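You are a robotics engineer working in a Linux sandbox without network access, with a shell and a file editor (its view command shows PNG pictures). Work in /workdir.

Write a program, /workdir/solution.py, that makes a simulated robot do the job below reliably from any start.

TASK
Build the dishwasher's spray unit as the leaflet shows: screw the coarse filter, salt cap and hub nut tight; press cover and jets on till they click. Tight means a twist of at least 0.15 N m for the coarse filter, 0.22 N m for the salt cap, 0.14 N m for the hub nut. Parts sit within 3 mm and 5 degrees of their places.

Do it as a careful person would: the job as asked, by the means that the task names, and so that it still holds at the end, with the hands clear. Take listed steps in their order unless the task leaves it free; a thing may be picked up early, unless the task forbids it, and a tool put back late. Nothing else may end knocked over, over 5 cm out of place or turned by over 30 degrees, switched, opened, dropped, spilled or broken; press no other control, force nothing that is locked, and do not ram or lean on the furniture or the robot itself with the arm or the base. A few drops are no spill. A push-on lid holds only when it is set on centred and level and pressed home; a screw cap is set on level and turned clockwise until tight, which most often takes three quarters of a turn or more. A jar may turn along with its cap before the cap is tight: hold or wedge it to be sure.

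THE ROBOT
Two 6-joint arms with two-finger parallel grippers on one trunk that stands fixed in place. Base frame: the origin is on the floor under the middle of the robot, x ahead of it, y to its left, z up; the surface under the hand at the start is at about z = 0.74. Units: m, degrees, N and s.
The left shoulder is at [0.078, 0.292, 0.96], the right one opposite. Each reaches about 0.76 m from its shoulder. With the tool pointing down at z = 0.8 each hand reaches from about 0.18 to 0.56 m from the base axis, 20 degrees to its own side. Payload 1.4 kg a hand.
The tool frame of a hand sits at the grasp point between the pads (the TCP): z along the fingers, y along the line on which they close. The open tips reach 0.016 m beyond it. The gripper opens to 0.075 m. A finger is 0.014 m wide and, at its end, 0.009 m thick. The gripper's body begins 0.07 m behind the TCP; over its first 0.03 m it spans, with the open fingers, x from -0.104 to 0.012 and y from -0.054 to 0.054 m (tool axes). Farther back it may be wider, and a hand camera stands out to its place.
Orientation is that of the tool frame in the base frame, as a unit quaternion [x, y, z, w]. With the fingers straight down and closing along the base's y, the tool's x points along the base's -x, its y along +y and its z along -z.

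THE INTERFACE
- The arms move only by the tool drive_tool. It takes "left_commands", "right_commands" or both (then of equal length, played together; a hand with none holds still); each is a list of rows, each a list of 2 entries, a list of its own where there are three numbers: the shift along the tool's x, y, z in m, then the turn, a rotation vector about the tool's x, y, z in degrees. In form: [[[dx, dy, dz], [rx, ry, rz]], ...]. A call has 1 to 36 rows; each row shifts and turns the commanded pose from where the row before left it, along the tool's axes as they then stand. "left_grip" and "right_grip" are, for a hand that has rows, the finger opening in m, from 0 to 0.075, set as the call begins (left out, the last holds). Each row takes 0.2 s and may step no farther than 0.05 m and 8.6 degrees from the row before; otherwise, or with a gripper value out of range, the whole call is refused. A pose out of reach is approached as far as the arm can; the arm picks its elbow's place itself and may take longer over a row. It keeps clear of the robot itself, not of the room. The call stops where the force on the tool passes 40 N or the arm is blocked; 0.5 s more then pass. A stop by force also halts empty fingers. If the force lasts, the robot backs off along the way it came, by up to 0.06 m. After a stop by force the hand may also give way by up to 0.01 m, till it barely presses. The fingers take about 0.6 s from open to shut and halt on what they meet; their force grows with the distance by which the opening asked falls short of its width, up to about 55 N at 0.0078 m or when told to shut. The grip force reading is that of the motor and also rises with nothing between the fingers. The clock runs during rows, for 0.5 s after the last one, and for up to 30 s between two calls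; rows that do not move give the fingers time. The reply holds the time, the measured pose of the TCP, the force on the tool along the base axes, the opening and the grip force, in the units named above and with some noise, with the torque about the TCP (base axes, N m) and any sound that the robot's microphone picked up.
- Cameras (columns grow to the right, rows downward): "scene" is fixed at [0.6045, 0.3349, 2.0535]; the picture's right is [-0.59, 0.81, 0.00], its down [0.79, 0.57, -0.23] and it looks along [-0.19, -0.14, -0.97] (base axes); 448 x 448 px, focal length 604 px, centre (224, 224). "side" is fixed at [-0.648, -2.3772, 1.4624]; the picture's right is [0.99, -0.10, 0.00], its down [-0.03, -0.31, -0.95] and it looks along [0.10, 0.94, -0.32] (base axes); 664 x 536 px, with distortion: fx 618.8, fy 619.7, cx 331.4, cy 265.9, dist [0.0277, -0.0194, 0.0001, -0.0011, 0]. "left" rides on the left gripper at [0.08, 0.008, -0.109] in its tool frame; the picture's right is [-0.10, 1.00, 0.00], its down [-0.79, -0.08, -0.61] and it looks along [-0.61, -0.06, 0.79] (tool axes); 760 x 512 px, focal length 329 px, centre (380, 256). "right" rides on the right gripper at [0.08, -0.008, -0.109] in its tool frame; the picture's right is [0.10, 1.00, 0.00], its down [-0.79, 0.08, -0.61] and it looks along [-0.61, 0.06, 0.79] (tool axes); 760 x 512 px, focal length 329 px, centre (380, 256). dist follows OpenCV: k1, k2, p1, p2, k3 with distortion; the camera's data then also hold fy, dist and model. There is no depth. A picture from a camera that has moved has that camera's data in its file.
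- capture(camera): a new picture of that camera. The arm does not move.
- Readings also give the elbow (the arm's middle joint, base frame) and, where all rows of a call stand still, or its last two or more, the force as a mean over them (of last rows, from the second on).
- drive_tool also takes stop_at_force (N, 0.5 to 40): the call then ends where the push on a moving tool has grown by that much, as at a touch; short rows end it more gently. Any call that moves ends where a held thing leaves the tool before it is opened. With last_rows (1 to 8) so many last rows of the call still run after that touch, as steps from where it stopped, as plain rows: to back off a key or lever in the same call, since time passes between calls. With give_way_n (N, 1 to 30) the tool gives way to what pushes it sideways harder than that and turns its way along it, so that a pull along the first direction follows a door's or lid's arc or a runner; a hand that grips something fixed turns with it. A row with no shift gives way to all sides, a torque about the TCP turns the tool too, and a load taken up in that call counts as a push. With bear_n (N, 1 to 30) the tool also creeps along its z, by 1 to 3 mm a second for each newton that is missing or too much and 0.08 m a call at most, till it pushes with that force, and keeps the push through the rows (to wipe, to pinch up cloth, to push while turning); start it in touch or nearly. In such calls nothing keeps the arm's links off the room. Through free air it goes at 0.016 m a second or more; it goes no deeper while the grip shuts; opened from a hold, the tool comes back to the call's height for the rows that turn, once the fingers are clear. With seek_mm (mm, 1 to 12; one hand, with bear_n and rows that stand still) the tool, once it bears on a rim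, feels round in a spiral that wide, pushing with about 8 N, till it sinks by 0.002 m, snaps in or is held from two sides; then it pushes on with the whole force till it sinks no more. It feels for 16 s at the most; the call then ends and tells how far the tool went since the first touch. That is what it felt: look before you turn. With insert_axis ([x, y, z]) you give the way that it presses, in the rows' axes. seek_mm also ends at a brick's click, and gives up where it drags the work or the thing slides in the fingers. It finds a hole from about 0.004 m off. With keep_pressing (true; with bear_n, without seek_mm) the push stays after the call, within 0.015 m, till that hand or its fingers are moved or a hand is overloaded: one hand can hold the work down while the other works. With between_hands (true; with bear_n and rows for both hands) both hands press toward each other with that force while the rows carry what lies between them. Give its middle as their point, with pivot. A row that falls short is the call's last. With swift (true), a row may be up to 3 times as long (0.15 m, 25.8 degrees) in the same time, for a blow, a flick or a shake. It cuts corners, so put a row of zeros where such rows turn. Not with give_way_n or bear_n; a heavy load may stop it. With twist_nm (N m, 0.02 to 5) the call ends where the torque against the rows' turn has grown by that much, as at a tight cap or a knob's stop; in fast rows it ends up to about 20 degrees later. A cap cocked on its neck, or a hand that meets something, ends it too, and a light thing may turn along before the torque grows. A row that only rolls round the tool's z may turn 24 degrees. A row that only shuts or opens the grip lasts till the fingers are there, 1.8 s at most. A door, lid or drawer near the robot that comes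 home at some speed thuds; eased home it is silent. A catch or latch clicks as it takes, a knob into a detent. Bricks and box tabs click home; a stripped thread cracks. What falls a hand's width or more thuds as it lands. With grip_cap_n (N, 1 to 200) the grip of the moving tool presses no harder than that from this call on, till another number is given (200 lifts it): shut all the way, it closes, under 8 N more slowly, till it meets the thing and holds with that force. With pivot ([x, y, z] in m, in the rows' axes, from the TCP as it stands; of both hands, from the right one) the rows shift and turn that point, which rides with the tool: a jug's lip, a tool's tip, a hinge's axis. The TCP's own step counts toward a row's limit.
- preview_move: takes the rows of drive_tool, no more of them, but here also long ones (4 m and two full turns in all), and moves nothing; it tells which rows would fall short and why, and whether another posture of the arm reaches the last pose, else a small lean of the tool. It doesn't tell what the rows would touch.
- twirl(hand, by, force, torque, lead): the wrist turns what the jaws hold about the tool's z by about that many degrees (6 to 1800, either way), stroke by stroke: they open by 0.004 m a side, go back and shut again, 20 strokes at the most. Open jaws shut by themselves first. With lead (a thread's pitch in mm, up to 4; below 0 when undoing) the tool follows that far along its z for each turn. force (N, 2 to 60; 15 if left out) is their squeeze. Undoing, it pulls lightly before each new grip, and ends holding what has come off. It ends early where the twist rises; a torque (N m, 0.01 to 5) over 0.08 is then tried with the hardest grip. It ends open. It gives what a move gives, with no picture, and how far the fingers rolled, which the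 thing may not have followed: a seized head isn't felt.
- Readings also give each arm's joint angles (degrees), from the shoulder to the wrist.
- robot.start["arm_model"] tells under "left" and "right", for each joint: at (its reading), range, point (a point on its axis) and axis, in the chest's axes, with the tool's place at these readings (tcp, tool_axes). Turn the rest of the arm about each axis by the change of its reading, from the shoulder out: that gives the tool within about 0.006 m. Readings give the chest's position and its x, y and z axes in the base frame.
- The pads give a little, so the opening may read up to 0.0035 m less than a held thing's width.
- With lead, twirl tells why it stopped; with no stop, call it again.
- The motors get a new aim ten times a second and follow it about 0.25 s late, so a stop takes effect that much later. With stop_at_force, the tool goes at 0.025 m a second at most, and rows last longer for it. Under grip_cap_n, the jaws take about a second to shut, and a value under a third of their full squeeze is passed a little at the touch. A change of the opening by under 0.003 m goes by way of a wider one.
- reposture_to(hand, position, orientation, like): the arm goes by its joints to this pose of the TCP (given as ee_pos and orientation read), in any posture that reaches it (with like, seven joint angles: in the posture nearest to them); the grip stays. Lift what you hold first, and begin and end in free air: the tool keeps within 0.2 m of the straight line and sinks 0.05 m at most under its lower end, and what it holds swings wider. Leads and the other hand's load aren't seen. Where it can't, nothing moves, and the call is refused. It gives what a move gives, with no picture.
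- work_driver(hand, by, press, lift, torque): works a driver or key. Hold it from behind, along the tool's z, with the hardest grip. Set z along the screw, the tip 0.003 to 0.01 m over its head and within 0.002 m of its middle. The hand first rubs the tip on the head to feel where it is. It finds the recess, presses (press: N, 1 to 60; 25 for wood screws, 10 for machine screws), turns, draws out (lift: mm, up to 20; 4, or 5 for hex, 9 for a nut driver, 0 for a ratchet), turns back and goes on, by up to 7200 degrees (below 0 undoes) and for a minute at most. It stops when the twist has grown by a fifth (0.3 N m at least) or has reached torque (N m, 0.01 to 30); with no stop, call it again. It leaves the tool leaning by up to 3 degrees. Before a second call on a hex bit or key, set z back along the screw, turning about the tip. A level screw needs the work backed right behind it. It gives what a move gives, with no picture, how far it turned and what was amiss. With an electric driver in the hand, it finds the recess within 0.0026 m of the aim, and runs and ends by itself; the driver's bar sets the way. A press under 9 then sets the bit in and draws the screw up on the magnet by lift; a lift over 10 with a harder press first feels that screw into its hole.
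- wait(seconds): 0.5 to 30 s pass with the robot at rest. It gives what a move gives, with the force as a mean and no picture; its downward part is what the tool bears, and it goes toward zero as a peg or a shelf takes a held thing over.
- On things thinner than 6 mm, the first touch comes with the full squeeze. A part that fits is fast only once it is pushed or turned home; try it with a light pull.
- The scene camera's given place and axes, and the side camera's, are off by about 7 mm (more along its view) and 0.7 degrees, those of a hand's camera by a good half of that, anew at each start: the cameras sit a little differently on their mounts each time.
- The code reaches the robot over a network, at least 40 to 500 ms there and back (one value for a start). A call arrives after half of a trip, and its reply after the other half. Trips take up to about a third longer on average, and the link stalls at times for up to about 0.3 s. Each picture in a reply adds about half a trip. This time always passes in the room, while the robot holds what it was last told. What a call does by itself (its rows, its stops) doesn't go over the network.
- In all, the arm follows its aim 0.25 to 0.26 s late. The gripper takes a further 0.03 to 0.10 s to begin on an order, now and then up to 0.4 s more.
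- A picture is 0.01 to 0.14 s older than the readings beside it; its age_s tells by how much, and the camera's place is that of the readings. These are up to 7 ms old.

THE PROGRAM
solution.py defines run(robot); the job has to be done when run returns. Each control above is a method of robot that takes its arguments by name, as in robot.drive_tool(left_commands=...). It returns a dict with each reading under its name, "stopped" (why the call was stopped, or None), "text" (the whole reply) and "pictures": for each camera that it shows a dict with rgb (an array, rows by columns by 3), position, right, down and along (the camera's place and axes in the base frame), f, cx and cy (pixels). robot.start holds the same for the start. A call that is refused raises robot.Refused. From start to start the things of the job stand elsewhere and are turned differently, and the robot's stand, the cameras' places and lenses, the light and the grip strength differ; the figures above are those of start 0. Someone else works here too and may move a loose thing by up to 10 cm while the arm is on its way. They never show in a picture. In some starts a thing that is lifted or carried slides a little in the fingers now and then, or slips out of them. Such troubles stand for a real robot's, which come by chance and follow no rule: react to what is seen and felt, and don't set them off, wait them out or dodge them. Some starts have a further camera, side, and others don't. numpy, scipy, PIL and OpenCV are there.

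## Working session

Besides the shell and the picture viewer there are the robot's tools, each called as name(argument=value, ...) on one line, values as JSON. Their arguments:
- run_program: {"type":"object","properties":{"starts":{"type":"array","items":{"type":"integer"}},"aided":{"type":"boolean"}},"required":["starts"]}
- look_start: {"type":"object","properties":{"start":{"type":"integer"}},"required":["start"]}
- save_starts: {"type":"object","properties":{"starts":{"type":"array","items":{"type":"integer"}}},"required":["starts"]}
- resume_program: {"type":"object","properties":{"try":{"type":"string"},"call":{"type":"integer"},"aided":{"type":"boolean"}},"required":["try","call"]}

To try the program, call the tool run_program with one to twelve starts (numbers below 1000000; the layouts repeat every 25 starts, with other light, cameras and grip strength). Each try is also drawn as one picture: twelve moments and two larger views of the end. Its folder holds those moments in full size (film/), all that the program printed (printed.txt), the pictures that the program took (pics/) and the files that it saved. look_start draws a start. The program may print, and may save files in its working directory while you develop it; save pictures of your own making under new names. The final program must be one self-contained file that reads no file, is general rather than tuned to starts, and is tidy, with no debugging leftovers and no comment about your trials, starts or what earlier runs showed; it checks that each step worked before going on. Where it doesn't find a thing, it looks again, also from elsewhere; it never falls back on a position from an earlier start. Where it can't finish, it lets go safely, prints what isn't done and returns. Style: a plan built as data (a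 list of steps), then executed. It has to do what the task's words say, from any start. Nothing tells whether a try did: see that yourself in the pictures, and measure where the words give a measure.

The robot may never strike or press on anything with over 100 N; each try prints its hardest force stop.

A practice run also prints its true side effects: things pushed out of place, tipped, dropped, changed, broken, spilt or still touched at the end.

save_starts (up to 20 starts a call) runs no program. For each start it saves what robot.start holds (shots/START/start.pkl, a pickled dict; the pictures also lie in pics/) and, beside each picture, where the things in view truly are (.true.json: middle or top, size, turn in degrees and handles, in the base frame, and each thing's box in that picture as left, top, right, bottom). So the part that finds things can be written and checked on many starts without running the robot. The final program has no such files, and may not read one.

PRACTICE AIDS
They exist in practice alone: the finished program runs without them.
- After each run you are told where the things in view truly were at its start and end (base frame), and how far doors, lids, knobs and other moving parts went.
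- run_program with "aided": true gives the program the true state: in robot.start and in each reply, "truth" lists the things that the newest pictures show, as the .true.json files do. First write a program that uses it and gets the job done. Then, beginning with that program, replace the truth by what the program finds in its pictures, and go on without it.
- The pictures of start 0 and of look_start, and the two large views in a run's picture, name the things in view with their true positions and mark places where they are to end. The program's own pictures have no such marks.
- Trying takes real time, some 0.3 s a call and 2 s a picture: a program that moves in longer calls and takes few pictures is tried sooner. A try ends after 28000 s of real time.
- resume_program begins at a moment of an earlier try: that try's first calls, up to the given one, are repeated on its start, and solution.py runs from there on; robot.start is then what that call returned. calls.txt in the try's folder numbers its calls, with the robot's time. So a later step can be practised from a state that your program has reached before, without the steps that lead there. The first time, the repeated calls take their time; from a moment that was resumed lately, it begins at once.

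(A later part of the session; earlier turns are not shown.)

```bash
cd /workdir; cat src/arm.py src/planner.py
```

```text
# ---------------------------------------------------------------- arms

JOINTS = [0, 1, 3, 4, 5, 6]
DOWN = np.diag([-1.0, 1.0, -1.0])
OPEN = 0.075
PLAY = np.array([0.13, 0.25, 0.17, 0.22, 0.22, 0.2])   # degrees by which each joint trails its command
STIFFNESS = 620    # N for each metre by which the command lies below what the tool touches
LEAST_ELBOW = 28   # degrees; a straighter arm follows badly
STILL = [[0, 0, 0], [0, 0, 0]]


def exact(axes):
    """The rotation nearest to three rounded axes."""
    return Rotation.from_matrix(np.transpose(axes)).as_matrix()


def camera_of(shot):
    return pose(shot["position"], exact([shot["right"], shot["down"], shot["along"]]))


def eased(length, pace):
    """The shares of a way at each row, for a soft start and end."""
    return (1 - np.cos(np.linspace(0, np.pi, int(1.5 * length / pace) + 2)[1:, None])) / 2


class Chain:
    """An arm's kinematics as its motors know them: a swivel, three parallel joints and a wrist. Angles in degrees."""

    def __init__(self, model, chest):
        self.home, self.limits, points, axes = (np.array(model[key], float)[JOINTS] for key in ("at", "range", "point", "axis"))
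        self.limits[2, 0] = LEAST_ELBOW
        self.points, self.axes = apply(chest, points), unit(axes) @ chest[:3, :3].T
        self.tool = chest @ pose(model["tcp"], exact(model["tool_axes"]))
        self.wrist = self.points[5] + self.axes[5] * dot(self.points[4] - self.points[5], self.axes[5])

    def forward(self, joints):
        T = self.tool
        for i in reversed(range(6)):
            rotation = turn(self.axes[i], joints[..., i] - self.home[i])
            T = pose(self.points[i] - rotation @ self.points[i], rotation) @ T
        return T

    def solve(self, T):
        """The joints for poses; where one is too far, the elbow's angle lies below its limit."""
        (swivel, hinge, _, _, side, shaft), points = self.axes, self.points
        rotation = T[..., :3, :3] @ self.tool[:3, :3].T
        wrist = T[..., :3, 3] + turned(rotation, self.wrist - self.tool[:3, 3]) - points[0]
        swing = angle_about(swivel, self.wrist - points[0], wrist)
        rotation, wrist = turn(swivel, -swing) @ rotation, points[0] + turned(turn(swivel, -swing), wrist)
        new_shaft = turned(rotation, shaft)
        new_side = unit(np.cross(hinge, new_shaft)) * np.sign(dot(side, np.cross(hinge, shaft)))
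        pitch = angle_about(hinge, side, new_side)
        yaw = angle_about(new_side, turned(turn(hinge, pitch), shaft), new_shaft)
        roll = angle_about(new_shaft, new_side, turned(rotation, side))
        span = wrist + turned(turn(hinge, pitch), points[3] - self.wrist) - points[1]
        upper, fore, span = (v - dot(v, hinge)[..., None] * hinge for v in (points[2] - points[1], points[3] - points[2], span))
        cosine = (dot(span, span) - dot(upper, upper) - dot(fore, fore)) / (2 * np.sqrt(dot(upper, upper) * dot(fore, fore)))
        elbow = np.degrees(np.arccos(np.clip(cosine, -1, 1))) - angle_about(hinge, upper, fore)
        kept = np.maximum(elbow, LEAST_ELBOW - self.home[2])
        shoulder = angle_about(hinge, upper + turned(turn(hinge, kept), fore), span)
        return wrap(self.home + np.stack([swing, shoulder, elbow, pitch - shoulder - kept, yaw, roll], -1))

    def slack(self, joints):
        """How many degrees the joints stay within their limits."""
        return np.minimum(joints - self.limits[:, 0], self.limits[:, 1] - joints).min(-1)


class Arm:
    """One arm. Its errors (joint offsets, sag, base, camera mount) turn readings into true poses and back."""

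    DOUBT = np.r_[[0.4] * 3, [2.2] * 3, [0.0015] * 3, np.radians([0.15, 0.3, 0.2]), [0.004] * 3, np.radians([0.3] * 3)]
    EASY = np.array([0.0, 30, 90, 60, 90, 0])

    def __init__(self, robot, hand):
        self.robot, self.hand, self.side = robot, hand, 1 if hand == "left" else -1
        start = robot.start
        self.chain = Chain(start["arm_model"][hand], pose(start["chest position"], exact(start["chest axes"])))
        self.leaning, self.mount_offsets = np.zeros(6), []
        self.part, self.hold, self.parked, self.sounds = None, None, False, []
        self.calibrate(np.zeros(len(self.DOUBT)), pose())
        self.read(start)
        self.given_mount = inverse(self.reading) @ camera_of(start["pictures"][hand])

    def read(self, reply):
        self.reply, self.width, self.force = reply, reply[self.hand + "_width"], reply[self.hand + "_wrist_force"]
        self.sounds += re.findall(r"snap|click|pop|crack|thud", str(reply.get("heard")))
        self.reading = pose(reply[self.hand + "_ee_pos"], Rotation.from_quat(reply[self.hand + "_orientation"]).as_matrix())
        self.joints = self.chain.solve(self.reading)

    def rest(self):
        """Waits till the arm has stopped swinging."""
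        for _ in range(8):
            before = self.reading
            self.read(self.robot.wait(seconds=0.5))
            if np.abs(difference(self.reading, before)[:3]).max() < 0.00025:
                break

    def capture(self):
        """Takes a picture at rest. The camera's place in it is the newest and finest reading of the arm."""
        self.rest()
        shot = self.robot.capture(camera=self.hand)["pictures"][self.hand]
        self.mount_offsets.append(difference(inverse(self.reading) @ camera_of(shot), self.given_mount))
        self.joints = self.chain.solve(camera_of(shot) @ inverse(nudged(self.given_mount, np.median(self.mount_offsets, 0))))
        return shot

    def bend(self, joints, errors):
        """By how much the joints truly differ from their readings: their offsets, and the sag under the arm's weight."""
        slopes = np.concatenate([np.cumsum(joints[..., 1:4], -1) - (0, 14, 0), 90 - joints[..., 4:5]], -1)
        return errors[:6] + np.sin(np.radians(slopes)) @ np.diag([0, 0.55, 0.25, 0.9, 0.4, 0])[1:5]

    def base(self, errors):
        """Where the arm is truly mounted, given that its readings are nearly right in an easy posture."""
        lean = rot(errors[9:12] + (0, -0.0168, 0))
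        read, bent = self.chain.forward(np.array([self.EASY, self.EASY + self.bend(self.EASY, errors)]))[:, :3, 3]
        return pose(read - lean @ bent + errors[6:9] + (-0.0006, 0, 0.0016), lean)

    def bent(self, joints, errors):
        return self.chain.forward(joints + self.bend(joints, errors))

    def true(self, joints):
        """Where the tool is at these readings, in the tub's frame."""
        return self.stand @ self.bent(joints, self.errors)

    def mount(self, errors=None):
        return nudged(self.given_mount, (self.errors if errors is None else errors)[12:])

    def calibrate(self, errors, tub):
        self.errors, self.stand = errors, inverse(tub) @ self.base(errors)

    def aim(self, T):
        """The joint readings at which the tool truly is at T."""
        joints = self.chain.solve(inverse(self.stand) @ T)
        return joints - self.bend(joints - self.errors[:6], self.errors)

    def reaches(self, T, spare=1.0):
        return self.chain.slack(self.aim(T)) > spare

    @property
    def tool(self):
        return self.true(self.joints)

    @property
    def held(self):
        """Where the part in the hand is."""
        return self.tool @ inverse(self.hold)

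    def call(self, rows, grip=None, **options):
        self.read(self.robot.drive_tool(**{self.hand + "_commands": rows}, **({} if grip is None else {self.hand + "_grip": float(grip)}), **options))
        return self.reply

    def follow(self, path, grip=None, play=PLAY, **options):
        """Leads the joints through a path, a row for each step, with the command ahead by the play of each joint."""
        last, commands = self.joints, [self.joints + play * self.leaning]
        for joints in path:
            moving = np.abs(joints - last) > 0.025
            self.leaning, last = np.where(moving, np.sign(joints - last), self.leaning), np.where(moving, joints, last)
            commands.append(last + play * self.leaning)
        poses = self.chain.forward(np.array(commands))
        rows = []
        for A, B in zip(poses, poses[1:]):
            step = difference(B, A)
            count = int(max(np.linalg.norm(step[:3]) / 0.049, np.linalg.norm(step[3:]) / np.radians(8.4))) + 1
            for k in range(count):
                back = (rot(step[3:] * k / count) @ A[:3, :3]).T
                rows.append([(back @ step[:3] / count).tolist(), np.degrees(back @ step[3:] / count).tolist()])
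        for k in range(0, len(rows), 36):
            if self.call(rows[k:k + 36], grip, **options)["stopped"]:
                break
        return self.reply["stopped"]

    def line(self, start, end, pace):
        """The joints along a straight way, drawn in where it is out of reach."""
        step = difference(end, start)
        return self.within_limits(self.aim(nudged(start, eased(max(np.linalg.norm(step[:3]), 0.3 * np.linalg.norm(step[3:])), pace) * step)))

    def sweep(self, start, end, pace):
        """The joints on their own straight way between two poses."""
        start, end = self.within_limits(self.aim(start)), self.within_limits(self.aim(end))
        step = difference(self.true(end), self.true(start))
        return start + eased(max(np.linalg.norm(step[:3]), np.abs(end - start).max() / 190), pace) * (end - start)

    def within_limits(self, joints):
        return np.clip(joints, self.chain.limits[:, 0], self.chain.limits[:, 1] - 0.5)

    def go(self, goal, pace=0.01, grip=None, **options):
        return self.follow(self.line(self.tool, goal, pace), grip, **options)

    def push(self, depth, force):
        """Goes down by about that much, or till it pushes with that force. Returns whether it met it."""
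        stopped = self.go(shifted(self.tool, -(depth + force / (0.8 * STIFFNESS)) * Z), 0.004, stop_at_force=force)
        self.relax()
        return bool(stopped)

    def relax(self):
        """Takes the weight off whatever the tool bears on."""
        for _ in range(4):
            if self.force[2] > 3:
                self.go(shifted(self.tool, 0.8 * self.force[2] / STIFFNESS * Z))

    def miss(self, goal):
        step = difference(goal, self.tool)
        return max(np.linalg.norm(step[:2]), 0.5 * abs(step[2]), 0.04 * np.linalg.norm(step[3:]))

    def settle(self, goal, tolerance=0.0004, tries=9):
        """Takes out what friction has left of a move, in ever smaller steps."""
        for _ in range(tries):
            if self.miss(goal) < tolerance:
                break
            gain = 1 if self.miss(goal) > 0.002 else np.array([0.7, 0.7, 0.45, 0.3, 0.3, 0.3])
            if self.follow(self.line(self.tool, nudged(self.tool, gain * difference(goal, self.tool)), 0.005), play=PLAY / 2):
                break
        return self.miss(goal)


class Calibration:
    """Finds the errors of both arms and the tub's place from all sightings of the tub and of the fingers."""

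    def __init__(self, arms):
        self.arms, self.place, self.sightings = arms, np.array([0.4, 0, 0]), {arm: ([], []) for arm in arms}
        for arm in arms:
            arm.calibrate(arm.errors, self.tub)

    @staticmethod
    def on_bench(place):
        return pose((*place[:2], BENCH), turn(Z, place[2]))

    @property
    def tub(self):
        return self.on_bench(self.place)

    def seen(self, arm, is_tub):
        return len(self.sightings[arm][is_tub])

    def add(self, arm, camera, fit, is_tub):
        """A fit made with the camera supposed there: of the tub in the room, or of the fingers in the tool's frame."""
        noise = np.linalg.inv(spread(0.6, 0.12) if is_tub else spread(0.3, 0.25))
        values, vectors = np.linalg.eigh(noise - noise @ np.linalg.solve(fit.information + noise, noise))
        if is_tub and not any(self.seen(other, True) for other in self.arms):
            self.place = np.r_[(self.tub @ fit.pose)[:2, 3], heading(self.tub @ fit.pose)]
        self.sightings[arm][is_tub].append((arm.joints, inverse(camera) @ fit.pose, (vectors * np.sqrt(np.maximum(values, 0))).T))

    def misses(self, guess):
        misses = [(guess[:3] - self.place) * 1e-3]
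        for arm, errors in zip(self.arms, np.split(guess[3:] * np.tile(Arm.DOUBT, 2), 2)):
            for is_tub, sightings in enumerate(self.sightings[arm]):
                if sightings:
                    joints, seen, weights = map(np.array, zip(*sightings))
                    seen = arm.mount(errors) @ seen
                    if is_tub:
                        seen = inverse(self.on_bench(guess)) @ arm.base(errors) @ arm.bent(joints, errors) @ seen
                    miss = turned(weights, difference(seen, pose()))
                    size = dot(miss, miss)[:, None] + 1e-9
                    misses.append((miss * np.sqrt(30 * np.log1p(size / 30) / size)).ravel())
        return np.concatenate(misses + [guess[3:]])

    def solve(self):
        guess = np.concatenate([self.place] + [arm.errors / Arm.DOUBT for arm in self.arms])
        guess = least_squares(self.misses, guess, x_scale="jac", max_nfev=12, ftol=1e-4).x
        self.place = guess[:3]
        for arm, errors in zip(self.arms, np.split(guess[3:], 2)):
            arm.calibrate(errors * Arm.DOUBT, self.tub)


# ---------------------------------------------------------------- choosing poses and ways

TIP = 0.016         # from the grasp point to the fingertips
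HOVER = 0.07        # from where a part is looked at before it is gripped
MARGIN = 0.010      # by which the fingers open wider than a part
YAWS = pose(rotation=turn(Z, np.arange(0.0, 360, 10)))
NEVER = 1e3         # the cost of what cannot be done


class Failure(Exception):
    """A step, or an attempt at it, cannot go on."""


def attitude(yaw, tilt):
    """The tool pointing down, leaning toward its camera by tilt."""
    return turn(Z, np.asarray(yaw, float)) @ turn(-Y, np.asarray(tilt, float)) @ DOWN


def hold_for(grip, yaw, tilt, aside=0.0):
    """The tool's pose in a part's frame: its fingertips at the grip's height, and their pads across the part's middle."""
    rotation = attitude(yaw, tilt)
    lowest = min((rotation @ (x, 0, TIP))[2] for x in (-0.007, 0.007))
    pad = rotation @ (aside, 0, TIP - 0.005)
    return pose((grip.xy[0] - pad[0], grip.xy[1] - pad[1], grip.height - lowest), rotation)


def gaps(tools, spheres, things, ground=0.0):
    """For each pose of the tool, how far each of its spheres stays from the bench and the things, up to 0.04 m."""
    centres = apply(tools, spheres[:, :3])
    nearest = np.minimum(centres[..., 2] - ground, spheres[:, 3] + 0.04)
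    for shape, at in things:
        local = apply(inverse(at), centres)
        near = np.maximum(shape.bounds[0] - local, local - shape.bounds[1]).max(-1) < nearest
        nearest[near] = np.minimum(nearest[near], shape.distance(local[near]))
    return nearest - spheres[:, 3]


def strain(arm, tools):
    """The cost of tool poses for the joints: it grows toward their limits and toward a straight elbow."""
    joints = arm.aim(tools)
    slack = arm.chain.slack(joints)
    return np.where(slack > 1, 4 / np.maximum(slack, 1) + np.maximum(50 - joints[..., 2], 0) / 15 + np.abs(joints[..., 5]) / 400, NEVER)


def cost_of(arm, ways, width, things):
    """The cost of short ways of the hand, given as (choices, poses along the way, 4, 4)."""
    costs = strain(arm, ways.reshape(-1, 4, 4)).reshape(ways.shape[:2]).max(1)
    possible = costs < NEVER
    if possible.any():
        spheres = hand_spheres(width)
        room = gaps(ways[possible].reshape(-1, 4, 4), spheres, things).reshape(possible.sum(), ways.shape[1], -1).min(1)
        costs[possible] += np.sum(np.clip(1 - room / 0.012, 0, 2) ** 3, 1) + NEVER * (room.min(1) < -0.0005)
    return costs


def screened(camera, kind, at, things):
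    """The share of a part's outline that the things hide from a camera."""
    local, _, seen = kind.shape.outline(apply(inverse(at), camera[:3, 3]))
    return hidden(camera[:3, 3], apply(at, local[seen][::3]), things).mean()


def pick_costs(arm, kind, places, grip, hold, things):
    """The cost of gripping a part at each of these places, coming along the fingers with the part in view."""
    tools = places @ hold
    ways = [tools @ pose(-back * Z) for back in (0, 0.015, 0.04, HOVER)] + [shifted(tools, 0.02 * Z)]
    costs = cost_of(arm, np.stack(ways, 1), grip.width + MARGIN, things)
    for k in np.flatnonzero(costs < NEVER):
        costs[k] += 3 * screened(ways[3][k] @ arm.mount(), kind, places[k], things[:1])
    return costs


def place_costs(arm, places, grip, hold, rise, things, swing=0):
    """The cost of bringing a held part down on each of these places from that height, turning it and letting it go."""
    ways = [shifted(places @ hold, up * Z) for up in np.linspace(0, rise, 3)]
    ways += [places @ pose(rotation=turn(Z, -angle)) @ hold for angle in np.linspace(0, swing, int(swing / 30) + 1)[1:]]
    return cost_of(arm, np.stack(ways, 1), grip.width + MARGIN, things)


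def route(arm, goal, spheres, things, pace):
    """Joints that lead up, across and down to a pose, clear of the things and above any that may have been moved."""
    start, best = arm.tool, (-1, None)
    allowed = min(0.012, gaps(np.array([start, goal]), spheres, things).min()) - 0.003
    ground = 0.05 if np.linalg.norm(difference(goal, start) * (1, 1, 0, 0.1, 0.1, 0.1)) > 0.03 else -1
    for height in np.arange(min(start[2, 3], goal[2, 3]), 0.36, 0.025):
        above, beyond = (shifted(T, max(0, height - T[2, 3]) * Z) for T in (start, goal))
        legs = arm.line(start, above, pace), arm.line(beyond, goal, pace)
        for via in [], [pose(beyond[:3, 3], above[:3, :3])], [pose(above[:3, 3], beyond[:3, :3])]:
            stops = [above, *via, beyond]
            across = np.vstack([arm.sweep(a, b, pace) for a, b in zip(stops, stops[1:])])
            room = gaps(arm.true(across), spheres, things, ground).min() - (0.02 if ground > 0 else allowed)
            room = min(room, gaps(arm.true(np.vstack(legs)), spheres, things).min() - allowed)
            best = max(best, (room, np.vstack([legs[0], across, legs[1]])), key=lambda way: way[0])
            if room >= 0:
                return best[1]
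    if best[0] < -0.012:
        raise Failure("no free way for the " + arm.hand + " hand")
    return best[1]


def sidestep(arm, hand, load, things):
    """The level shift after which a part that was just gripped can rise freely, as from under the tub's edge."""
    shifts = np.array([0 * X] + [far * turn(Z, angle) @ X for far in (0.008, 0.016, 0.03, 0.045) for angle in range(0, 360, 30)])
    costs = []
    for shift in shifts:
        along = gaps(shifted(arm.tool, np.linspace(0, 1, 4)[:, None] * shift + 0.003 * Z), np.vstack([hand, load]), things, -1).min(1)
        rising = shifted(arm.tool, shift + np.arange(0.012, 0.1, 0.012)[:, None] * Z)
        room = gaps(rising, np.vstack([hand, load]), things, -1).min()
        costs.append(np.linalg.norm(shift) + 6 * max(0, 0.006 - room) + 6 * max(0, min(along[0], 0.004) - along.min())
                     + 0.1 * (not arm.reaches(rising[0])))
    return shifts[np.argmin(costs)]


def viewpoints(arm, cells, things):
    """Poses from which a hand can look over the bench, and which cells each of them shows well."""
    x, y, yaw, tilt = (g.ravel() for g in np.meshgrid(np.arange(-0.15, 0.25, 0.06), np.arange(-0.35, 0.36, 0.07), np.arange(0, 360, 30), (0, 15, 30)))
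    tools = pose(np.c_[x, y, np.full(len(x), 0.17)], attitude(yaw, tilt))
    tools = tools[arm.chain.slack(arm.aim(tools)) > 5]
    tools = tools[gaps(tools, hand_spheres(OPEN), things).min(1) > 0.025]
    return tools, np.array([in_view(tool @ arm.mount(), cells, things) for tool in tools])


def in_view(camera, cells, things):
    """Which cells a hand's camera sees steeply, from near by and clear of its fingers."""
    local = apply(inverse(camera), cells)
    across, down = (local[:, :2] / np.maximum(local[:, 2:], 0.01)).T
    far = np.linalg.norm(local, axis=1)
    shown = (np.abs(across) < 1.0) & (-0.7 < down) & (down < -0.12) & (far < 0.45) & (camera[2, 3] > 0.68 * far)
    shown[shown] = ~hidden(camera[:3, 3], cells[shown], things, 0.004)
    return shown
```

```bash
cd /workdir; cat src/job.py src/skills.py
```

```text
# ---------------------------------------------------------------- looking

class Workplace:
    """The two arms, what they know of themselves and of the bench, and their moves through free air."""

    def __init__(self, robot):
        self.robot, self.arms = robot, [Arm(robot, hand) for hand in ("left", "right")]
        self.calibration = Calibration(self.arms)
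        self.scene = Scene(inverse(self.calibration.tub))
        self.cells = np.stack(np.meshgrid(*(np.arange(a + 0.05, b - 0.02, 0.015) for a, b in zip(*AREA)), 0.008), -1).reshape(-1, 3)
        self.views = {}

    def obstacles(self, arm, *but):
        other = self.arms[arm.side > 0]
        return self.scene.things(*but) + [(Shape([((-0.11, -0.06, -0.3), (0.1, 0.06, 0.02))]), other.tool)]

    def load(self, arm):
        """The spheres of what the hand holds, in the tool's frame."""
        if arm.part is None:
            return np.zeros((0, 4))
        return np.c_[apply(inverse(arm.hold), arm.part.kind.spheres[:, :3]), arm.part.kind.spheres[:, 3]]

    def travel(self, arm, goal):
        """Brings a hand to a pose in free air, after the other one has made room."""
        other = self.arms[arm.side > 0]
        if not other.parked:
            other.parked = True
            self.fly(other, inverse(self.calibration.tub) @ pose((0.24, other.side * 0.365, 1.03), attitude(other.side * 20, 0)))
        arm.parked = False
        self.fly(arm, goal)

    def fly(self, arm, goal):
        spheres = np.vstack([hand_spheres(OPEN), self.load(arm)])
        path = route(arm, goal, spheres, self.obstacles(arm), 0.03 if arm.part else 0.04)
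        if arm.follow(path, None if arm.part else OPEN):
            raise Failure(f"the {arm.hand} hand was stopped on its way: {arm.reply['stopped']}")
        arm.settle(goal, 0.003, 2)

    def picture(self, arm, shot, joints=None):
        return Picture(shot, arm.true(arm.joints if joints is None else joints) @ arm.mount(), arm.mount(), arm.width)

    def look(self, arm):
        """Takes a picture and learns from the fingers and the tub in it how the arm truly stands."""
        shot, calibration = arm.capture(), self.calibration
        if arm.width > OPEN - 0.003:
            picture = Picture(shot, arm.mount(), arm.mount(), arm.width)
            if calibration.seen(arm, False):
                fit = picture.fit(fingers_shape(arm.width), pose(), spread(2, 0.3), reach=4, masked=False)
            else:
                fit = find_fingers(picture, arm.width, np.arange(-0.012, 0.013, 0.002))
            if fit.good(0.7):
                calibration.add(arm, picture.camera, fit, False)
                if calibration.seen(arm, False) == 1:
                    calibration.solve()
        picture, known = self.picture(arm, shot), calibration.seen(arm, True)
        others = self.scene.things()[3:] + ([(arm.part.kind.shape, arm.tool @ inverse(arm.hold))] if arm.part else [])
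        doubt = spread(12, 3) if known < 3 else spread(4, 0.8)
        fit = picture.fit(TUB, pose(), doubt, others, reach=(45, 25, 20, 10)[min(known, 3)])
        fit = picture.fit(TUB, pose(), doubt, others, reach=4, guess=fit.pose)
        if not known and not fit.good(0.86, 150):
            fit = find_tub(picture)
        note("look", arm.hand, "tub %.2f %d" % (fit.share, fit.count), mm(fit.pose))
        if fit.good(0.84, 70):
            calibration.add(arm, picture.camera, fit, True)
            calibration.solve()
            self.scene.fixed[3] = TRUNK, inverse(calibration.tub)
        return shot

    def facing(self, arm, target, distance, yaws, part=None):
        """A free pose in reach from which the hand's camera looks down on a point, and on a part there, if there is one."""
        rotations = attitude(*(g.ravel() for g in np.meshgrid(yaws, (0, 10, 20, 30, 40))))
        tools = pose(target - distance * rotations[:, :, 2], rotations)
        costs = strain(arm, tools) - 10 * unit((tools @ arm.mount())[:, :3, 3] - target)[:, 2]
        costs += NEVER * (gaps(tools, hand_spheres(OPEN), self.scene.things()).min(1) < 0.025)
        for k in np.flatnonzero(costs < NEVER / 2) if part else ():
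            costs[k] += 30 * screened(tools[k] @ arm.mount(), part.kind, part.pose, self.scene.things(part))
        return tools[np.argmin(costs)] if costs.min() < NEVER / 2 else None

    def calibrate(self):
        """Finds the tub, and has each hand look at it from several sides."""
        for arm in self.arms:
            if arm.tool[2, 3] < 0.25:
                arm.go(shifted(arm.tool, (0.26 - arm.tool[2, 3]) * Z), 0.03)
            self.look(arm)
        for y in 0, -0.2, 0.2, -0.1, 0.1:
            if not any(self.calibration.seen(arm, True) for arm in self.arms):
                arm = self.arms[y <= 0]
                self.travel(arm, self.facing(arm, np.array([0, y, 0.06]), 0.22, range(0, 360, 15)))
                self.look(arm)
        shots, target = [], np.array([0, -0.02, 0.08])
        for arm in self.arms:
            for k, (yaw, distance) in enumerate(((-60, 0.15), (60, 0.15), (0, 0.11), (-30, 0.18), (30, 0.18), (0, 0.2))):
                goal = self.facing(arm, target, distance, [yaw + angle_about(Z, X, target - apply(arm.stand, arm.chain.points[0]))])
                if goal is not None and (k < 3 or self.calibration.seen(arm, True) < 3):
                    self.travel(arm, goal)
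                    shots.append((arm, self.look(arm), arm.joints))
            if self.calibration.seen(arm, True) < 2:
                raise Failure(f"the {arm.hand} hand's camera does not find the tub")
        return [self.picture(*shot) for shot in shots]

    def survey(self, wanted, pictures=()):
        """Looks over the bench, each time where most is still unseen, till the wanted parts are all found."""
        solid = self.scene.fixed[:1] + self.scene.fixed[3:]
        for arm in self.arms:
            if arm not in self.views:
                self.views[arm] = viewpoints(arm, self.cells, self.scene.fixed)
        unseen, used = np.ones(len(self.cells)), {arm: np.zeros(len(self.views[arm][0]), bool) for arm in self.arms}
        for picture in pictures:
            self.scene.update(picture)
            unseen[in_view(picture.camera, self.cells, solid)] *= 0.2
        for _ in range(24):
            if all(part.pose is not None for part in wanted):
                return
            gains = {arm: (self.views[arm][1] @ unseen) * ~used[arm] * (0.6 if arm.parked else 1) for arm in self.arms}
            arm = max(self.arms, key=lambda arm: gains[arm].max())
            best = np.argmax(gains[arm])
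            used[arm][best] = True
            unseen[self.views[arm][1][best]] *= 0.1
            self.travel(arm, self.views[arm][0][best])
            self.scene.update(self.picture(arm, self.look(arm)))
            note("survey", arm.hand, [part.kind.name for part in wanted if part.pose is None])


# ---------------------------------------------------------------- choosing how to carry a part

@dataclass
class Carry:
    """One arm takes a part from where it lies (turned as in source) to a target, holding it so."""
    cost: float
    arm: Arm
    grip: Grip
    hold: np.ndarray
    source: np.ndarray = None
    target: np.ndarray = None


def holds(arms, grips, tilts):
    """All ways to hold a part, the plainest first."""
    found = [Carry(abs(tilt) / 5 + 2 * k, arm, grip, hold_for(grip, yaw, tilt))
             for k, grip in enumerate(grips) for tilt in tilts for yaw in grip.yaws or (0,) for arm in arms]
    return sorted(found, key=lambda carry: carry.cost)


def taking(carry, part, things):
    """The carry with the best way to pick the part up."""
    sources = part.pose[None] if carry.grip.yaws else part.pose @ YAWS
    costs = pick_costs(carry.arm, part.kind, sources, carry.grip, carry.hold, things)
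    return replace(carry, cost=carry.cost + costs.min(), source=sources[costs.argmin()])


def leaving(carry, targets, rise, things, swing):
    """The carry with the best of these places to bring the part down on."""
    costs = place_costs(carry.arm, targets, carry.grip, carry.hold, rise, things, swing)
    return replace(carry, cost=carry.cost + costs.min(), target=targets[costs.argmin()])


def cheapest(carries, complete, count=1):
    """The cheapest possible ones of some carries, given in the order of their own cost, once each is completed."""
    found = []
    for carry in carries:
        if len(found) >= count and carry.cost > found[count - 1].cost:
            break
        found = sorted(found + [done for done in [complete(carry)] if done.cost < NEVER], key=lambda done: done.cost)
    return found[:count]


def relay(part, fetches, mounts, things):
    """The best of the fetches, with a free place on the bench from which one of the mounts can take the part."""
    spots = pose(np.stack(np.meshgrid(np.arange(-0.08, 0.26, 0.02), np.arange(-0.36, 0.37, 0.02), 0), -1).reshape(-1, 3))
    places = spots[:, None] @ YAWS[::2]
    sample = places if part.kind.radius > 0.05 else places[:, :1]
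    room = gaps(sample.reshape(-1, 4, 4), part.kind.spheres, things + [BENCH_EDGE], -1).min(1).reshape(len(spots), -1)
    crowding = 5 * (1 - room / 0.04) + NEVER * (room < 0.012)
    best = None
    for fetch, mount in product(fetches, mounts):
        def total(leave, take):
            return leave + (take if mount.grip.yaws else take.min(1, keepdims=True)) + crowding[rows]
        rows = np.flatnonzero(crowding.min(1) < NEVER)
        rows = rows[np.argsort(total(strain(fetch.arm, places[rows] @ fetch.hold), strain(mount.arm, places[rows] @ mount.hold)).min(1))[:10]]
        near = places[rows].reshape(-1, 4, 4)
        costs = total(place_costs(fetch.arm, near, fetch.grip, fetch.hold, 0.05, things).reshape(len(rows), -1),
                      pick_costs(mount.arm, part.kind, near, mount.grip, mount.hold, things).reshape(len(rows), -1))
        if costs.min() + fetch.cost + mount.cost < (best.cost if best else NEVER):
            best = replace(fetch, cost=costs.min() + fetch.cost + mount.cost, target=near[costs.argmin()])
    return best


# ---------------------------------------------------------------- gripping and setting down

SQUEEZE = 35   # N


class Hands(Workplace):
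    """Gripping, carrying and setting down."""

    def locate(self, arm, part, hover):
        """Looks at a loose part from near by, and leaves the hand over it."""
        view = hover
        if screened(hover @ arm.mount(), part.kind, part.pose, self.scene.things(part)) > 0.25:
            view = self.facing(arm, part.pose[:3, 3], 0.13, range(0, 360, 15), part)
        self.travel(arm, hover if view is None else view)
        picture = self.picture(arm, self.look(arm))
        found = self.scene.recognise(picture, part, part.pose)[0]
        if found is None or np.linalg.norm(found[:3, 3] - part.pose[:3, 3]) > 0.008:
            part.pose = found
            self.scene.update(picture)
            raise Failure("it is not where it was")
        note("located", part.kind.name, mm(found, part.pose))
        part.pose = found
        if view is not hover:
            self.travel(arm, hover)

    def pick(self, part, carry):
        arm, grip, hold, part.pose = carry.arm, carry.grip, carry.hold, carry.source
        self.locate(arm, part, part.pose @ hold @ pose(-HOVER * Z))
        goal = part.pose @ hold
        near = goal @ pose(-(part.kind.face - grip.height + 0.006) * Z)
        arm.go(near, 0.015, grip.width + MARGIN, stop_at_force=15)
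        arm.settle(near, 0.001)
        stopped = arm.go(goal, 0.005, stop_at_force=10)
        if arm.miss(goal) > 0.003 and stopped:
            raise Failure("the fingers met something beside it")
        arm.settle(goal, 0.0006)
        note("down", stopped, mm(arm.tool, goal))
        arm.call([STILL], 0, grip_cap_n=SQUEEZE)
        note("shut", arm.width, arm.reply[arm.hand + "_gripper_force"])
        if not -0.005 < arm.width - grip.width < 0.002:
            arm.call([STILL], grip.width + MARGIN)
            raise Failure("the fingers did not close on it")
        off = apply(inverse(arm.tool), apply(part.pose, (*grip.xy, grip.height)))[1]
        arm.part, arm.hold, arm.grip = part, inverse(part.pose) @ arm.tool @ pose(off * Y), grip
        part.last, part.pose, part.loose = part.pose, None, False
        shift = sidestep(arm, hand_spheres(arm.width), self.load(arm), self.scene.things())
        if shift.any():
            arm.go(shifted(arm.tool, shift + 0.003 * Z), 0.006, stop_at_force=12)
        arm.go(shifted(arm.tool, 0.03 * Z), 0.008)
        note("lifted", arm.width, shift, said(arm.reply))
        self.check_grip(arm)

    def check_grip(self, arm):
        if abs(arm.width - arm.grip.width + 0.0015) > 0.004:
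            raise Failure("it slipped from the fingers")

    def check_hold(self, arm, picture):
        """Corrects where the part sits in the fingers."""
        kind = arm.part.kind
        doubt = reframed(spread((2, 0.6, 0.8), (0.5, 1, 1 * bool(kind.period))), arm.tool[:3, :3])
        fit = picture.fit(kind.shape, arm.held, doubt, reach=10)
        note("in hand %.2f %d" % (fit.share, fit.count), mm(inverse(arm.tool) @ fit.pose, inverse(arm.hold)))
        if fit.good(0.55):
            arm.hold = inverse(fit.pose) @ arm.tool
        return fit.good(0.55)

    def release(self, arm, back=0.05):
        """Opens the fingers and draws them back."""
        arm.relax()
        arm.call([STILL], arm.grip.width + MARGIN)
        arm.part = None
        arm.go(arm.tool @ pose(-0.02 * Z), 0.008)
        arm.go(shifted(arm.tool, (back - 0.02) * Z), 0.015)

    def lay_aside(self, arm, target):
        part = arm.part
        self.travel(arm, shifted(target, 0.03 * Z) @ arm.hold)
        self.check_grip(arm)
        self.check_hold(arm, self.picture(arm, self.look(arm)))
        arm.go(shifted(target, 0.008 * Z) @ arm.hold)
        arm.push(0.008, 6)
        note("aside", said(arm.reply), mm(arm.held, target))
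        part.pose, part.loose = pose(arm.held[:3, 3] * (1, 1, 0), turn(Z, heading(arm.held))), True
        self.release(arm)
```

```bash
cd /workdir; cat src/mount.py src/devhooks.py; cat an8.py; cat dev.py; cat nt.sh mont.py
```

```text
# ---------------------------------------------------------------- the plan

@dataclass(frozen=True)
class Step:
    """A part goes on a base, at a point of it. The heights are those of the part's foot in the base's frame."""
    part: str
    action: str          # lay, press or screw
    xy: tuple
    clear: float         # above this nothing is in its way
    entry: float         # here it meets the close fit
    seat: float          # here it is home
    slack: float         # it is surely in the fit when it is no higher than this over its seat
    yaws: tuple = ()
    torque: float = 0.0
    pitch: float = 0.0
    swing: float = 0.0   # by how much the hand turns in one stroke
    base: str = "tub"


PLAN = [
    Step("drain valve", "lay", DRAIN, FLOOR, FLOOR, 0.041, 0.006),
    Step("pump cover", "press", DRAIN, 0.063, 0.063, 0.055, 0.006),
    Step("mesh plate", "lay", (0, 0.050), POST_TOP, SHOULDER, DECK, 0.0035, yaws=(-90,)),
    Step("fine filter", "lay", SUMP, 0.079, 0.079, 0.020, 0.012),
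    Step("coarse filter", "screw", SUMP, 0.086, 0.086, 0.0455, 0.007, torque=0.15, pitch=0.004, swing=195),
    Step("salt seal", "lay", NECK, NECK_TOP, NECK_TOP, DECK, 0.008),
    Step("salt cap", "screw", NECK, NECK_TOP, NECK_TOP, 0.080, 0.011, torque=0.22, pitch=0.003, swing=150),
    Step("bearing washer", "lay", (0, 0), POST_TOP, POST_TOP, SHOULDER, 0.010),
    Step("spray arm", "lay", (0, 0), POST_TOP, POST_TOP, 0.104, 0.008, yaws=(90, -90)),
    Step("hub nut", "screw", (0, 0), POST_TOP, POST_TOP, 0.120, 0.013, torque=0.14, pitch=0.002, swing=195),
    *(Step(jet, "press", (end * peg, 0), PEG_TOP, PEG_TOP, BLADE_TOP, 0.003, base="spray arm")
      for jet, peg in zip(("orange jet", "white jet"), PEGS) for end in (1, -1))]


# ---------------------------------------------------------------- mounting

class Job(Hands):
    """Carries out the steps of the plan."""

    def base(self, step):
        """The shape and pose of what a step's part goes on."""
        part = None if step.base == "tub" else self.scene.named(step.base)[0]
        return (part.kind.shape, part.pose) if part else (TUB, pose())

    def seats(self, step):
        turns = pose(rotation=turn(Z, np.array(step.yaws, float))) if step.yaws else YAWS
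        return self.base(step)[1] @ pose((*step.xy, step.seat)) @ turns

    def mounts(self, step, part):
        """The ways in which a hand can hold a part to mount it, the best first."""
        seats, others = self.seats(step), self.scene.things(part)
        return cheapest(holds(self.arms, part.kind.grips[:1], (0,) if step.swing else (0, 10, -10, 20)),
                        lambda carry: leaving(carry, shifted(seats, 0.003 * Z), step.clear - step.seat + 0.012, others, step.swing), 8)

    def choose(self, step, part):
        """How to bring a part to its seat, or else to a place from where that is easier. Also whether it is the former."""
        things, mounts = self.scene.things(), self.mounts(step, part)
        direct = cheapest(mounts, lambda carry: taking(carry, part, things))
        if direct and direct[0].cost < mounts[0].cost + 8:
            return direct[0], True
        fetches = cheapest(holds(self.arms, part.kind.grips, (0, 10, -10, 20, -20, 30, 40)), lambda carry: taking(carry, part, things), 3)
        fetch = relay(part, fetches, mounts[:2], self.scene.things(part))
        if direct and (fetch is None or direct[0].cost < fetch.cost + 4):
            return direct[0], True
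        if fetch is None:
            raise Failure("no hand can take it")
        return fetch, False

    def refit(self, picture, shape, at, others):
        """The pose of a base as this picture shows it."""
        doubt, others = spread(1, (0.3, 0.3, 0.2 if shape is TUB else 2)), [thing for thing in others if thing[0] is not shape]
        fit = picture.fit(shape, at, doubt, others, reach=4)
        if shape is not TUB and not fit.good(0.75, 40):
            starts = at @ pose(rotation=turn(Z, np.arange(-90, 90, 1.5)))
            start = max(starts, key=lambda at: picture.sweep(shape, at, 3, others)[0] * min(len(picture.edges(shape, at, others)[0]), 80))
            fit = picture.fit(shape, start, doubt, others, reach=4)
        note("base %.2f %d" % (fit.share, fit.count), mm(fit.pose, at))
        return fit.pose if fit.good(0.7, 40) else at

    def present(self, arm, step, target):
        """Brings the held part to just over its fit, by what the camera shows of both. Returns its seat."""
        shape, base = self.base(step)
        seat = inverse(base) @ shifted(target, -0.003 * Z)
        self.travel(arm, shifted(base @ seat, (step.clear - step.seat + 0.012) * Z) @ arm.hold)
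        self.check_grip(arm)
        picture = self.picture(arm, self.look(arm))
        self.check_hold(arm, picture)
        base = self.refit(picture, shape, base, self.scene.things() + [(arm.part.kind.shape, arm.held)])
        snap("over", picture, [(arm.part.kind.shape, arm.held), (shape, base)], 1, (130, 30, 630, 380))
        if step.base != "tub":
            self.scene.named(step.base)[0].pose = pose((0, 0, 0.104), turn(Z, heading(base)))
        seat = base @ seat
        for height, tolerance in (step.clear, 0.002), (step.entry, 0.0004):
            goal = shifted(seat, (height - step.seat + 0.0025) * Z) @ arm.hold
            arm.go(goal, 0.005, stop_at_force=8) if arm.miss(goal) > 0.002 else None
            arm.settle(goal, tolerance)
        note("presented", mm(arm.held, seat))
        return seat

    def lower(self, arm, step, seat):
        """Lowers the held part into its fit, and feels for the opening wherever it stays short."""
        def gap():
            return arm.held[2, 3] - seat[2, 3]
        sought = 0
        for force in 8, 12, 12, 12, 12, 12:
            before = gap()
            arm.push(max(before, 0), force)
            note("lowered", force, said(arm.reply), mm(arm.held, seat), arm.force)
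            self.check_grip(arm)
            if gap() < (0.002 if step.action == "lay" else step.slack) or before - gap() < 0.001 and gap() < step.slack:
                return
            if before - gap() < 0.001:
                if sought == 2:
                    break
                sought += 1
                arm.call([STILL] * 3, bear_n=10, seek_mm=2 + 2 * sought, insert_axis=(-arm.tool[2, :3]).tolist())
                note("sought", said(arm.reply), mm(arm.held, seat), arm.force)
                arm.relax()
        if gap() > step.slack:
            raise Failure("it does not go into its fit")

    def lay(self, arm, step, seat):
        pass

    def press(self, arm, step, seat):
        for force in 15, 20, 25, 30:
            if clicked(arm.sounds):
                return
            arm.push(0.004, force)
            note("pressed", force, said(arm.reply), mm(arm.held, seat), arm.force)
        if not clicked(arm.sounds):
            raise Failure("it does not click")

    def stroke(self, arm, degrees, pace, twist):
        """Turns the held part clockwise, bearing lightly on it. Returns how far, and whether the twist grew by that much."""
        before, angles = heading(arm.tool), np.linspace(0, degrees, int(degrees / pace) + 2)[1:]
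        tools = pose(arm.held[:3, 3], turn(Z, -angles)) @ pose(-arm.held[:3, 3]) @ arm.tool
        stopped = arm.follow(arm.aim(shifted(tools, -np.minimum(0.002 * np.arange(1, len(angles) + 1), 0.004 + angles / 1e5)[:, None] * Z)), twist_nm=twist)
        self.check_grip(arm)
        return (before - heading(arm.tool) + 20) % 360 - 20, bool(stopped)

    def regrip(self, arm, degrees, foot):
        """Lets go of a part on its thread and takes it again with the hand turned back."""
        arm.relax()
        held, lift = pose(foot, turn(Z, heading(arm.held))), 0.016 * bool(arm.part.kind.period) * Z
        arm.call([STILL], arm.grip.width + MARGIN)
        ways = shifted(held, lift) @ pose(rotation=turn(Z, degrees * eased(degrees, 8)[:, 0])) @ arm.hold
        arm.go(shifted(held, lift) @ arm.hold, 0.008)
        arm.follow(arm.aim(ways))
        if lift.any():
            arm.settle(ways[-1], 0.001, 4)
            arm.go(shifted(ways[-1], -lift), 0.005, stop_at_force=8)
        arm.settle(shifted(ways[-1], -lift), 0.001, 4)
        arm.call([STILL], 0)
        self.check_grip(arm)

    def screw(self, arm, step, seat):
        checkpoint(self, "to screw")
        period, swing = arm.part.kind.period, step.swing
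        done, total, snug = 0.0, 0.0, False
        rise = np.clip(arm.held[2, 3] - seat[2, 3], 0, step.slack)
        while total < 360 * (step.slack / step.pitch + 1):
            if done > swing - 15:
                self.regrip(arm, period or done, seat[:3, 3] + max(0.001, rise - step.pitch * total / 360) * Z)
                done -= period or done
                note("regripped", arm.width, mm(arm.held, seat))
            went, stopped = self.stroke(arm, min(swing - done, 30 if snug else 200), 1.2 if snug else 6, step.torque + 0.25 if snug else 0.12)
            done, total = done + went, total + went
            note("turned %.0f" % total, snug, stopped, mm(arm.held, seat)[:3], arm.force, arm.reply[arm.hand + "_moment"], arm.sounds)
            if snug and stopped:
                return
            snug = stopped
        raise Failure("it does not get tight")

    def mount(self, step, carry):
        arm, part = carry.arm, carry.arm.part
        seat = self.present(arm, step, carry.target)
        arm.sounds.clear()
        self.lower(arm, step, seat)
        getattr(self, step.action)(arm, step, seat)
        yaw = heading(arm.held if step.action == "screw" else seat)
        part.pose = pose(carry.target[:3, 3] - 0.003 * Z, turn(Z, yaw))
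        self.release(arm)
        picture = self.picture(arm, self.look(arm))
        base = self.refit(picture, *self.base(step), self.scene.things())
        there = base @ inverse(self.base(step)[1]) @ part.pose
        fit = picture.fit(part.kind.shape, there, spread(2, (1, 1, 3 * bool(part.kind.period))), self.scene.things(part), reach=6)
        note("mounted %.2f %d" % (fit.share, fit.count), mm(fit.pose, there), arm.sounds)
        snap("done", picture, [(part.kind.shape, there), (self.base(step)[0], base)], 1, (130, 30, 630, 380))

    def recover(self):
        """Frees both hands after a mishap."""
        for arm in self.arms:
            arm.relax()
            if arm.part:
                part = arm.part
                if abs(arm.width - arm.grip.width + 0.0015) > 0.004:
                    part.pose, part.loose, arm.part = None, True, None
                else:
                    arm.go(shifted(arm.tool, 0.06 * Z), 0.008)
                    carry = Carry(0, arm, arm.grip, arm.hold)
                    self.lay_aside(arm, relay(part, [carry], [carry], self.scene.things()).target)
            if arm.tool[2, 3] < 0.15:
                arm.go(arm.tool @ pose(-0.04 * Z), 0.01)

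    def do(self, step):
        trouble = None
        for _ in range(4):
            try:
                parts = [part for part in self.scene.named(step.part) if part.loose]
                self.survey([part for part in self.scene.parts if part.loose])
                parts = [part for part in parts if part.pose is not None]
                if not parts:
                    raise Failure("it is nowhere to be seen")
                part = min(parts, key=lambda part: np.linalg.norm(part.pose[:3, 3] - self.seats(step)[0, :3, 3]))
                carry, direct = self.choose(step, part)
                note("=====", step.part, direct, "%.1f" % carry.cost, carry.arm.hand, mm(carry.source), mm(carry.target))
                self.pick(part, carry)
                if direct:
                    return self.mount(step, carry)
                self.lay_aside(carry.arm, carry.target)
            except Failure as failure:
                trouble = failure
                note("FAILURE", failure)
                self.recover()
        raise Failure(f"{step.part}: {trouble}")


def clicked(sounds):
    """Whether the last thing heard of a catch was that it took."""
    return [sound for sound in sounds if sound in ("snap", "click", "pop")][-1:] in (["snap"], ["click"])


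# ---------------------------------------------------------------- development only
import os, pickle, time
np.set_printoptions(precision=2, suppress=True, linewidth=200)
_dev = {"calls": 0, "out": None, "t": 0}
def note(*a):
    if _dev["out"] is None: _dev["out"] = open("notes.txt", "w")
    _dev["out"].write(f"[{_dev['calls']} {_dev['t']:.0f}s] " + " ".join(map(str, a)) + "\n"); _dev["out"].flush()
def mm(T, B=None):
    return np.round(difference(T, pose() if B is None else B) * ([1000] * 3 + [57.3] * 3), 1)
class Counting:
    def __init__(self, robot, start): self._r, self.start, self.Refused = robot, start, robot.Refused
    def __getattr__(self, name):
        def call(**k):
            _dev["calls"] += 1
            r = getattr(self._r, name)(**k); _dev["t"] = r.get("time_s", _dev["t"]); _dev["last"] = r
            if r.get("stopped") and "as much as" not in r["stopped"] and "amount asked" not in r["stopped"]: note("STOP", r["stopped"])
            return r
        return call
def checkpoint(w, tag):
    st = dict(start=w.robot.start, calls=_dev["calls"], tag=tag, place=w.calibration.place, parts=[{k: v for k, v in vars(p).items() if k != "kind"} for p in w.scene.parts],
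              arms=[dict(errors=a.errors, leaning=a.leaning, mount_offsets=a.mount_offsets, hold=a.hold, parked=a.parked, grip=vars(a.grip) if hasattr(a,"grip") else None) for a in w.arms],
              held=[w.scene.parts.index(a.part) if a.part else None for a in w.arms], sightings=[w.calibration.sightings[a] for a in w.arms])
    st["start"] = {k: ({n: {q: u for q, u in p.items() if q != "rgb"} for n, p in v.items()} if k == "pictures" else v) for k, v in st["start"].items()}
    pickle.dump(st, open(f"state_{_dev['calls']:04d}.pkl", "wb")); note("checkpoint", tag)
def begin(robot, cls):
    """-> workplace, tag of the checkpoint resumed from (None for a fresh start)"""
    if robot.start["time_s"] < 0.01: return cls(Counting(robot, robot.start)), None
    st = pickle.load(open(open("/workdir/tmp/resume.txt").read().strip(), "rb")); _dev["calls"] = st["calls"]
    w = cls(Counting(robot, st["start"])); w.calibration.place = st["place"]; w.scene.fixed[3] = TRUNK, inverse(w.calibration.tub)
    for p, d in zip(w.scene.parts, st["parts"]): vars(p).update(d)
    for a, d, h, s in zip(w.arms, st["arms"], st["held"], st["sightings"]):
        vars(a).update(d); a.grip = d.get("grip") and Grip(**d["grip"]); a.calibrate(a.errors, w.calibration.tub); a.part = None if h is None else w.scene.parts[h]; w.calibration.sightings[a] = s
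    r = w.robot.wait(seconds=0.5)
    for a in w.arms: a.read(r)
    return w, st["tag"]
def snap(name, picture, items, z=2, box=(180, 60, 580, 380)):
    im = cv2.resize(np.clip(picture.rgb[:, :, ::-1], 0, 255).astype('uint8'), None, fx=z, fy=z, interpolation=cv2.INTER_CUBIC)
    for k, (shape, at) in enumerate(items):
        for u in picture.edges(shape, at, [o for o in items if o[1] is not at])[2]: cv2.circle(im, np.int32(((u + .5) * z - .5) * 16), 12, [(0, 255, 0), (255, 0, 255), (0, 255, 255)][k % 3], -1, cv2.LINE_AA, 4)
    cv2.imwrite(f"v{_dev['calls']:04d}_{name}.jpg", im[box[1] * z:box[3] * z, box[0] * z:box[2] * z], [1, 90])
def said(r):
    return [l[:150] for l in r["text"].splitlines() if not l.startswith(("left", "right", "chest", "time_s", "head pan"))]
_look = Workplace.look
def _logged(self, arm, *a, **k):
    shot = _look(self, arm, *a, **k)
    pickle.dump(dict(shot={n: v for n, v in shot.items() if n != "rgb"}, camera=arm.tool @ arm.mount(), mount=arm.mount(), width=arm.width, tub=self.calibration.tub, hand=arm.hand, sum=int(shot["rgb"].sum()),
                     poses=[p.pose for p in self.scene.parts], loose=[p.loose for p in self.scene.parts], held=self.scene.parts.index(arm.part) if arm.part else None, hold=arm.hold), open(f"look_{_dev['calls']:04d}.pkl", "wb"))
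    return shot
Workplace.look = _logged
from dev import *

class R: pass
def setup(s):
    r=R(); r.start=pickle.load(open(f'shots/{s}/start.pkl','rb')); tub,parts=layout(s)
    if tub is None: return None
    arms=[Arm(r,h) for h in('left','right')]
    for a in arms: a.calibrate(a.errors,tub)
    S=Scene(inverse(tub))
    for n,T in parts:
        free=[p for p in S.named(n) if p.pose is None]
        if free: free[0].pose=inverse(tub)@T
    return arms,S
if __name__=='__main__':
  for s in range(25):
    x=setup(s)
    if x is None: continue
    arms,S=x; row=[]; t=time.process_time()
    for p in S.parts:
        if p.pose is None or not p.kind.grips: continue
        o=[]
        for a in arms:
            for gi,g in enumerate(p.kind.grips):
                places=p.pose@YAWS if not g.yaws else p.pose[None]
                for tilt in(0,-10,-20,10,20,30,40):
                    for yaw in g.yaws or(0,):
                        for aside in(0,.004):
                            c=pick_costs(a,p.kind,places,g,hold_for(g,yaw,tilt,aside),S.things()).min(); o.append((c+abs(tilt)/10+aside*500+gi,a.hand[0],tilt,gi,aside))
        c=min(o)
        if c[0]>5 or c[2]: row.append('%s %.0f %s t%d g%d a%d'%(p.kind.name.split()[0],c[0],c[1],c[2],c[3],c[4]*1000))
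    print(s,'%.0fs'%(time.process_time()-t),'; '.join(row),flush=True)
import os; os.environ['OMP_NUM_THREADS']=os.environ['OPENBLAS_NUM_THREADS']='1'
import pickle,sys,glob,time
for _m in open('/workdir/src/ORDER').read().split(): exec(compile(open(f'/workdir/src/{_m}.py').read(),f'src/{_m}.py','exec'))
np.set_printoptions(precision=2,suppress=True,linewidth=200)
def read(pic): return pose(pic['position'],Rotation.from_matrix(np.array([pic['right'],pic['down'],pic['along']]).T).as_matrix())
def MOUNT(h):
    s=1 if h=='left' else -1
    return pose((.08,s*.00786,-.109),Rotation.from_matrix([[-s*.0974,-.787,-.6092],[.99525,-s*.0772,-s*.0594],[0,-.6121,.7908]]).as_matrix())
def canvas(pic,z=1,gain=1): return cv2.resize(np.clip(pic.rgb[:,:,::-1]*gain,0,255).astype('uint8'),None,fx=z,fy=z,interpolation=cv2.INTER_CUBIC)
def draw(im,pic,shape,at,others=(),col=(0,255,0),z=1,masked=True):
    for u in pic.edges(shape,at,others,masked)[2]: cv2.circle(im,np.int32(((u+.5)*z-.5)*16),12,col,-1,cv2.LINE_AA,4)
def montage(ims,cols,name='tmp/a.png'):
    h=max(i.shape[0] for i in ims); w=max(i.shape[1] for i in ims)
    ims=[cv2.copyMakeBorder(i,0,h-i.shape[0],0,w-i.shape[1],cv2.BORDER_CONSTANT) for i in ims]
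    while len(ims)%cols: ims.append(ims[0]*0)
    cv2.imwrite('/workdir/'+name,np.vstack([np.hstack(ims[i:i+cols]) for i in range(0,len(ims),cols)]))
from truth import things as _things
def layout(s):
    """true poses: tub, list of (name, pose)"""
    T={}
    for k in (s%25,s%25+25):
        for t in _things(k): T[t['name'],tuple(t['centre'])]=t
    T=list(T.values()); T=[t for i,t in enumerate(T) if not any(u['name']==t['name'] and np.linalg.norm(np.subtract(u['centre'],t['centre']))<.005 for u in T[:i])]
    P=lambda t:pose((*t['centre'][:2],t['foot_top_z'][0]),turn(Z,float(t['yaw'])))
    c=[t for t in T if t['name']=='crumb catcher']
    tub=P(c[0])@pose((-.41,.05,0),turn(Z,90.)) if c else None
    return tub,[(t['name'],P(t)) for t in T]
cv2.setNumThreads(1)
_sums={}
def relook(run,call):
    """-> picture, scene, record of a logged look"""
    d=pickle.load(open(f'/workdir/runs/{run}/look_{call:04d}.pkl','rb'))
    if run not in _sums: _sums[run]={int(cv2.imread(f).sum()):f for f in glob.glob(f'/workdir/runs/{run}/pics/*t.png')}
    d['shot']['rgb']=cv2.imread(_sums[run][d['sum']])[:,:,::-1]
    S=Scene(inverse(d['tub']))
    for p,T,l in zip(S.parts,d['poses'],d['loose']): p.pose,p.loose=T,l
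    d['tool']=d['camera']@inverse(d['mount'])
    return Picture(d['shot'],d['camera'],d['mount'],d['width']),S,d
def looks(run): return sorted(int(f[-8:-4]) for f in glob.glob(f'/workdir/runs/{run}/look_*.pkl'))
def mm(T,B=None): return np.round(difference(T,pose() if B is None else B)*([1000]*3+[57.3]*3),1)
#!/bin/bash
sed 's/stopped in row \([0-9]*\) ([a-z]* hand): the force on the tool changed by as much as was asked[^]"]*/F\1/g' /workdir/runs/$1/notes.txt | cut -c1-${2:-260}
import sys,glob,cv2,numpy as np
fs=sorted(glob.glob(f'/workdir/runs/{sys.argv[1]}/v*{sys.argv[3] if len(sys.argv)>3 else ""}*.jpg')); c=int(sys.argv[2]) if len(sys.argv)>2 else 2
if len(sys.argv)>4: fs=eval('fs[%s]'%sys.argv[4])
ims=[cv2.putText(cv2.imread(f),f.split('/')[-1][:-4],(4,16),0,.55,(0,255,255),1) for f in fs]
h=max(i.shape[0] for i in ims); w=max(i.shape[1] for i in ims); ims=[cv2.copyMakeBorder(i,0,h-i.shape[0],0,w-i.shape[1],0) for i in ims]
while len(ims)%c: ims.append(ims[0]*0)
cv2.imwrite('/workdir/tmp/a.png',np.vstack([np.hstack(ims[i:i+c]) for i in range(0,len(ims),c)]))
```

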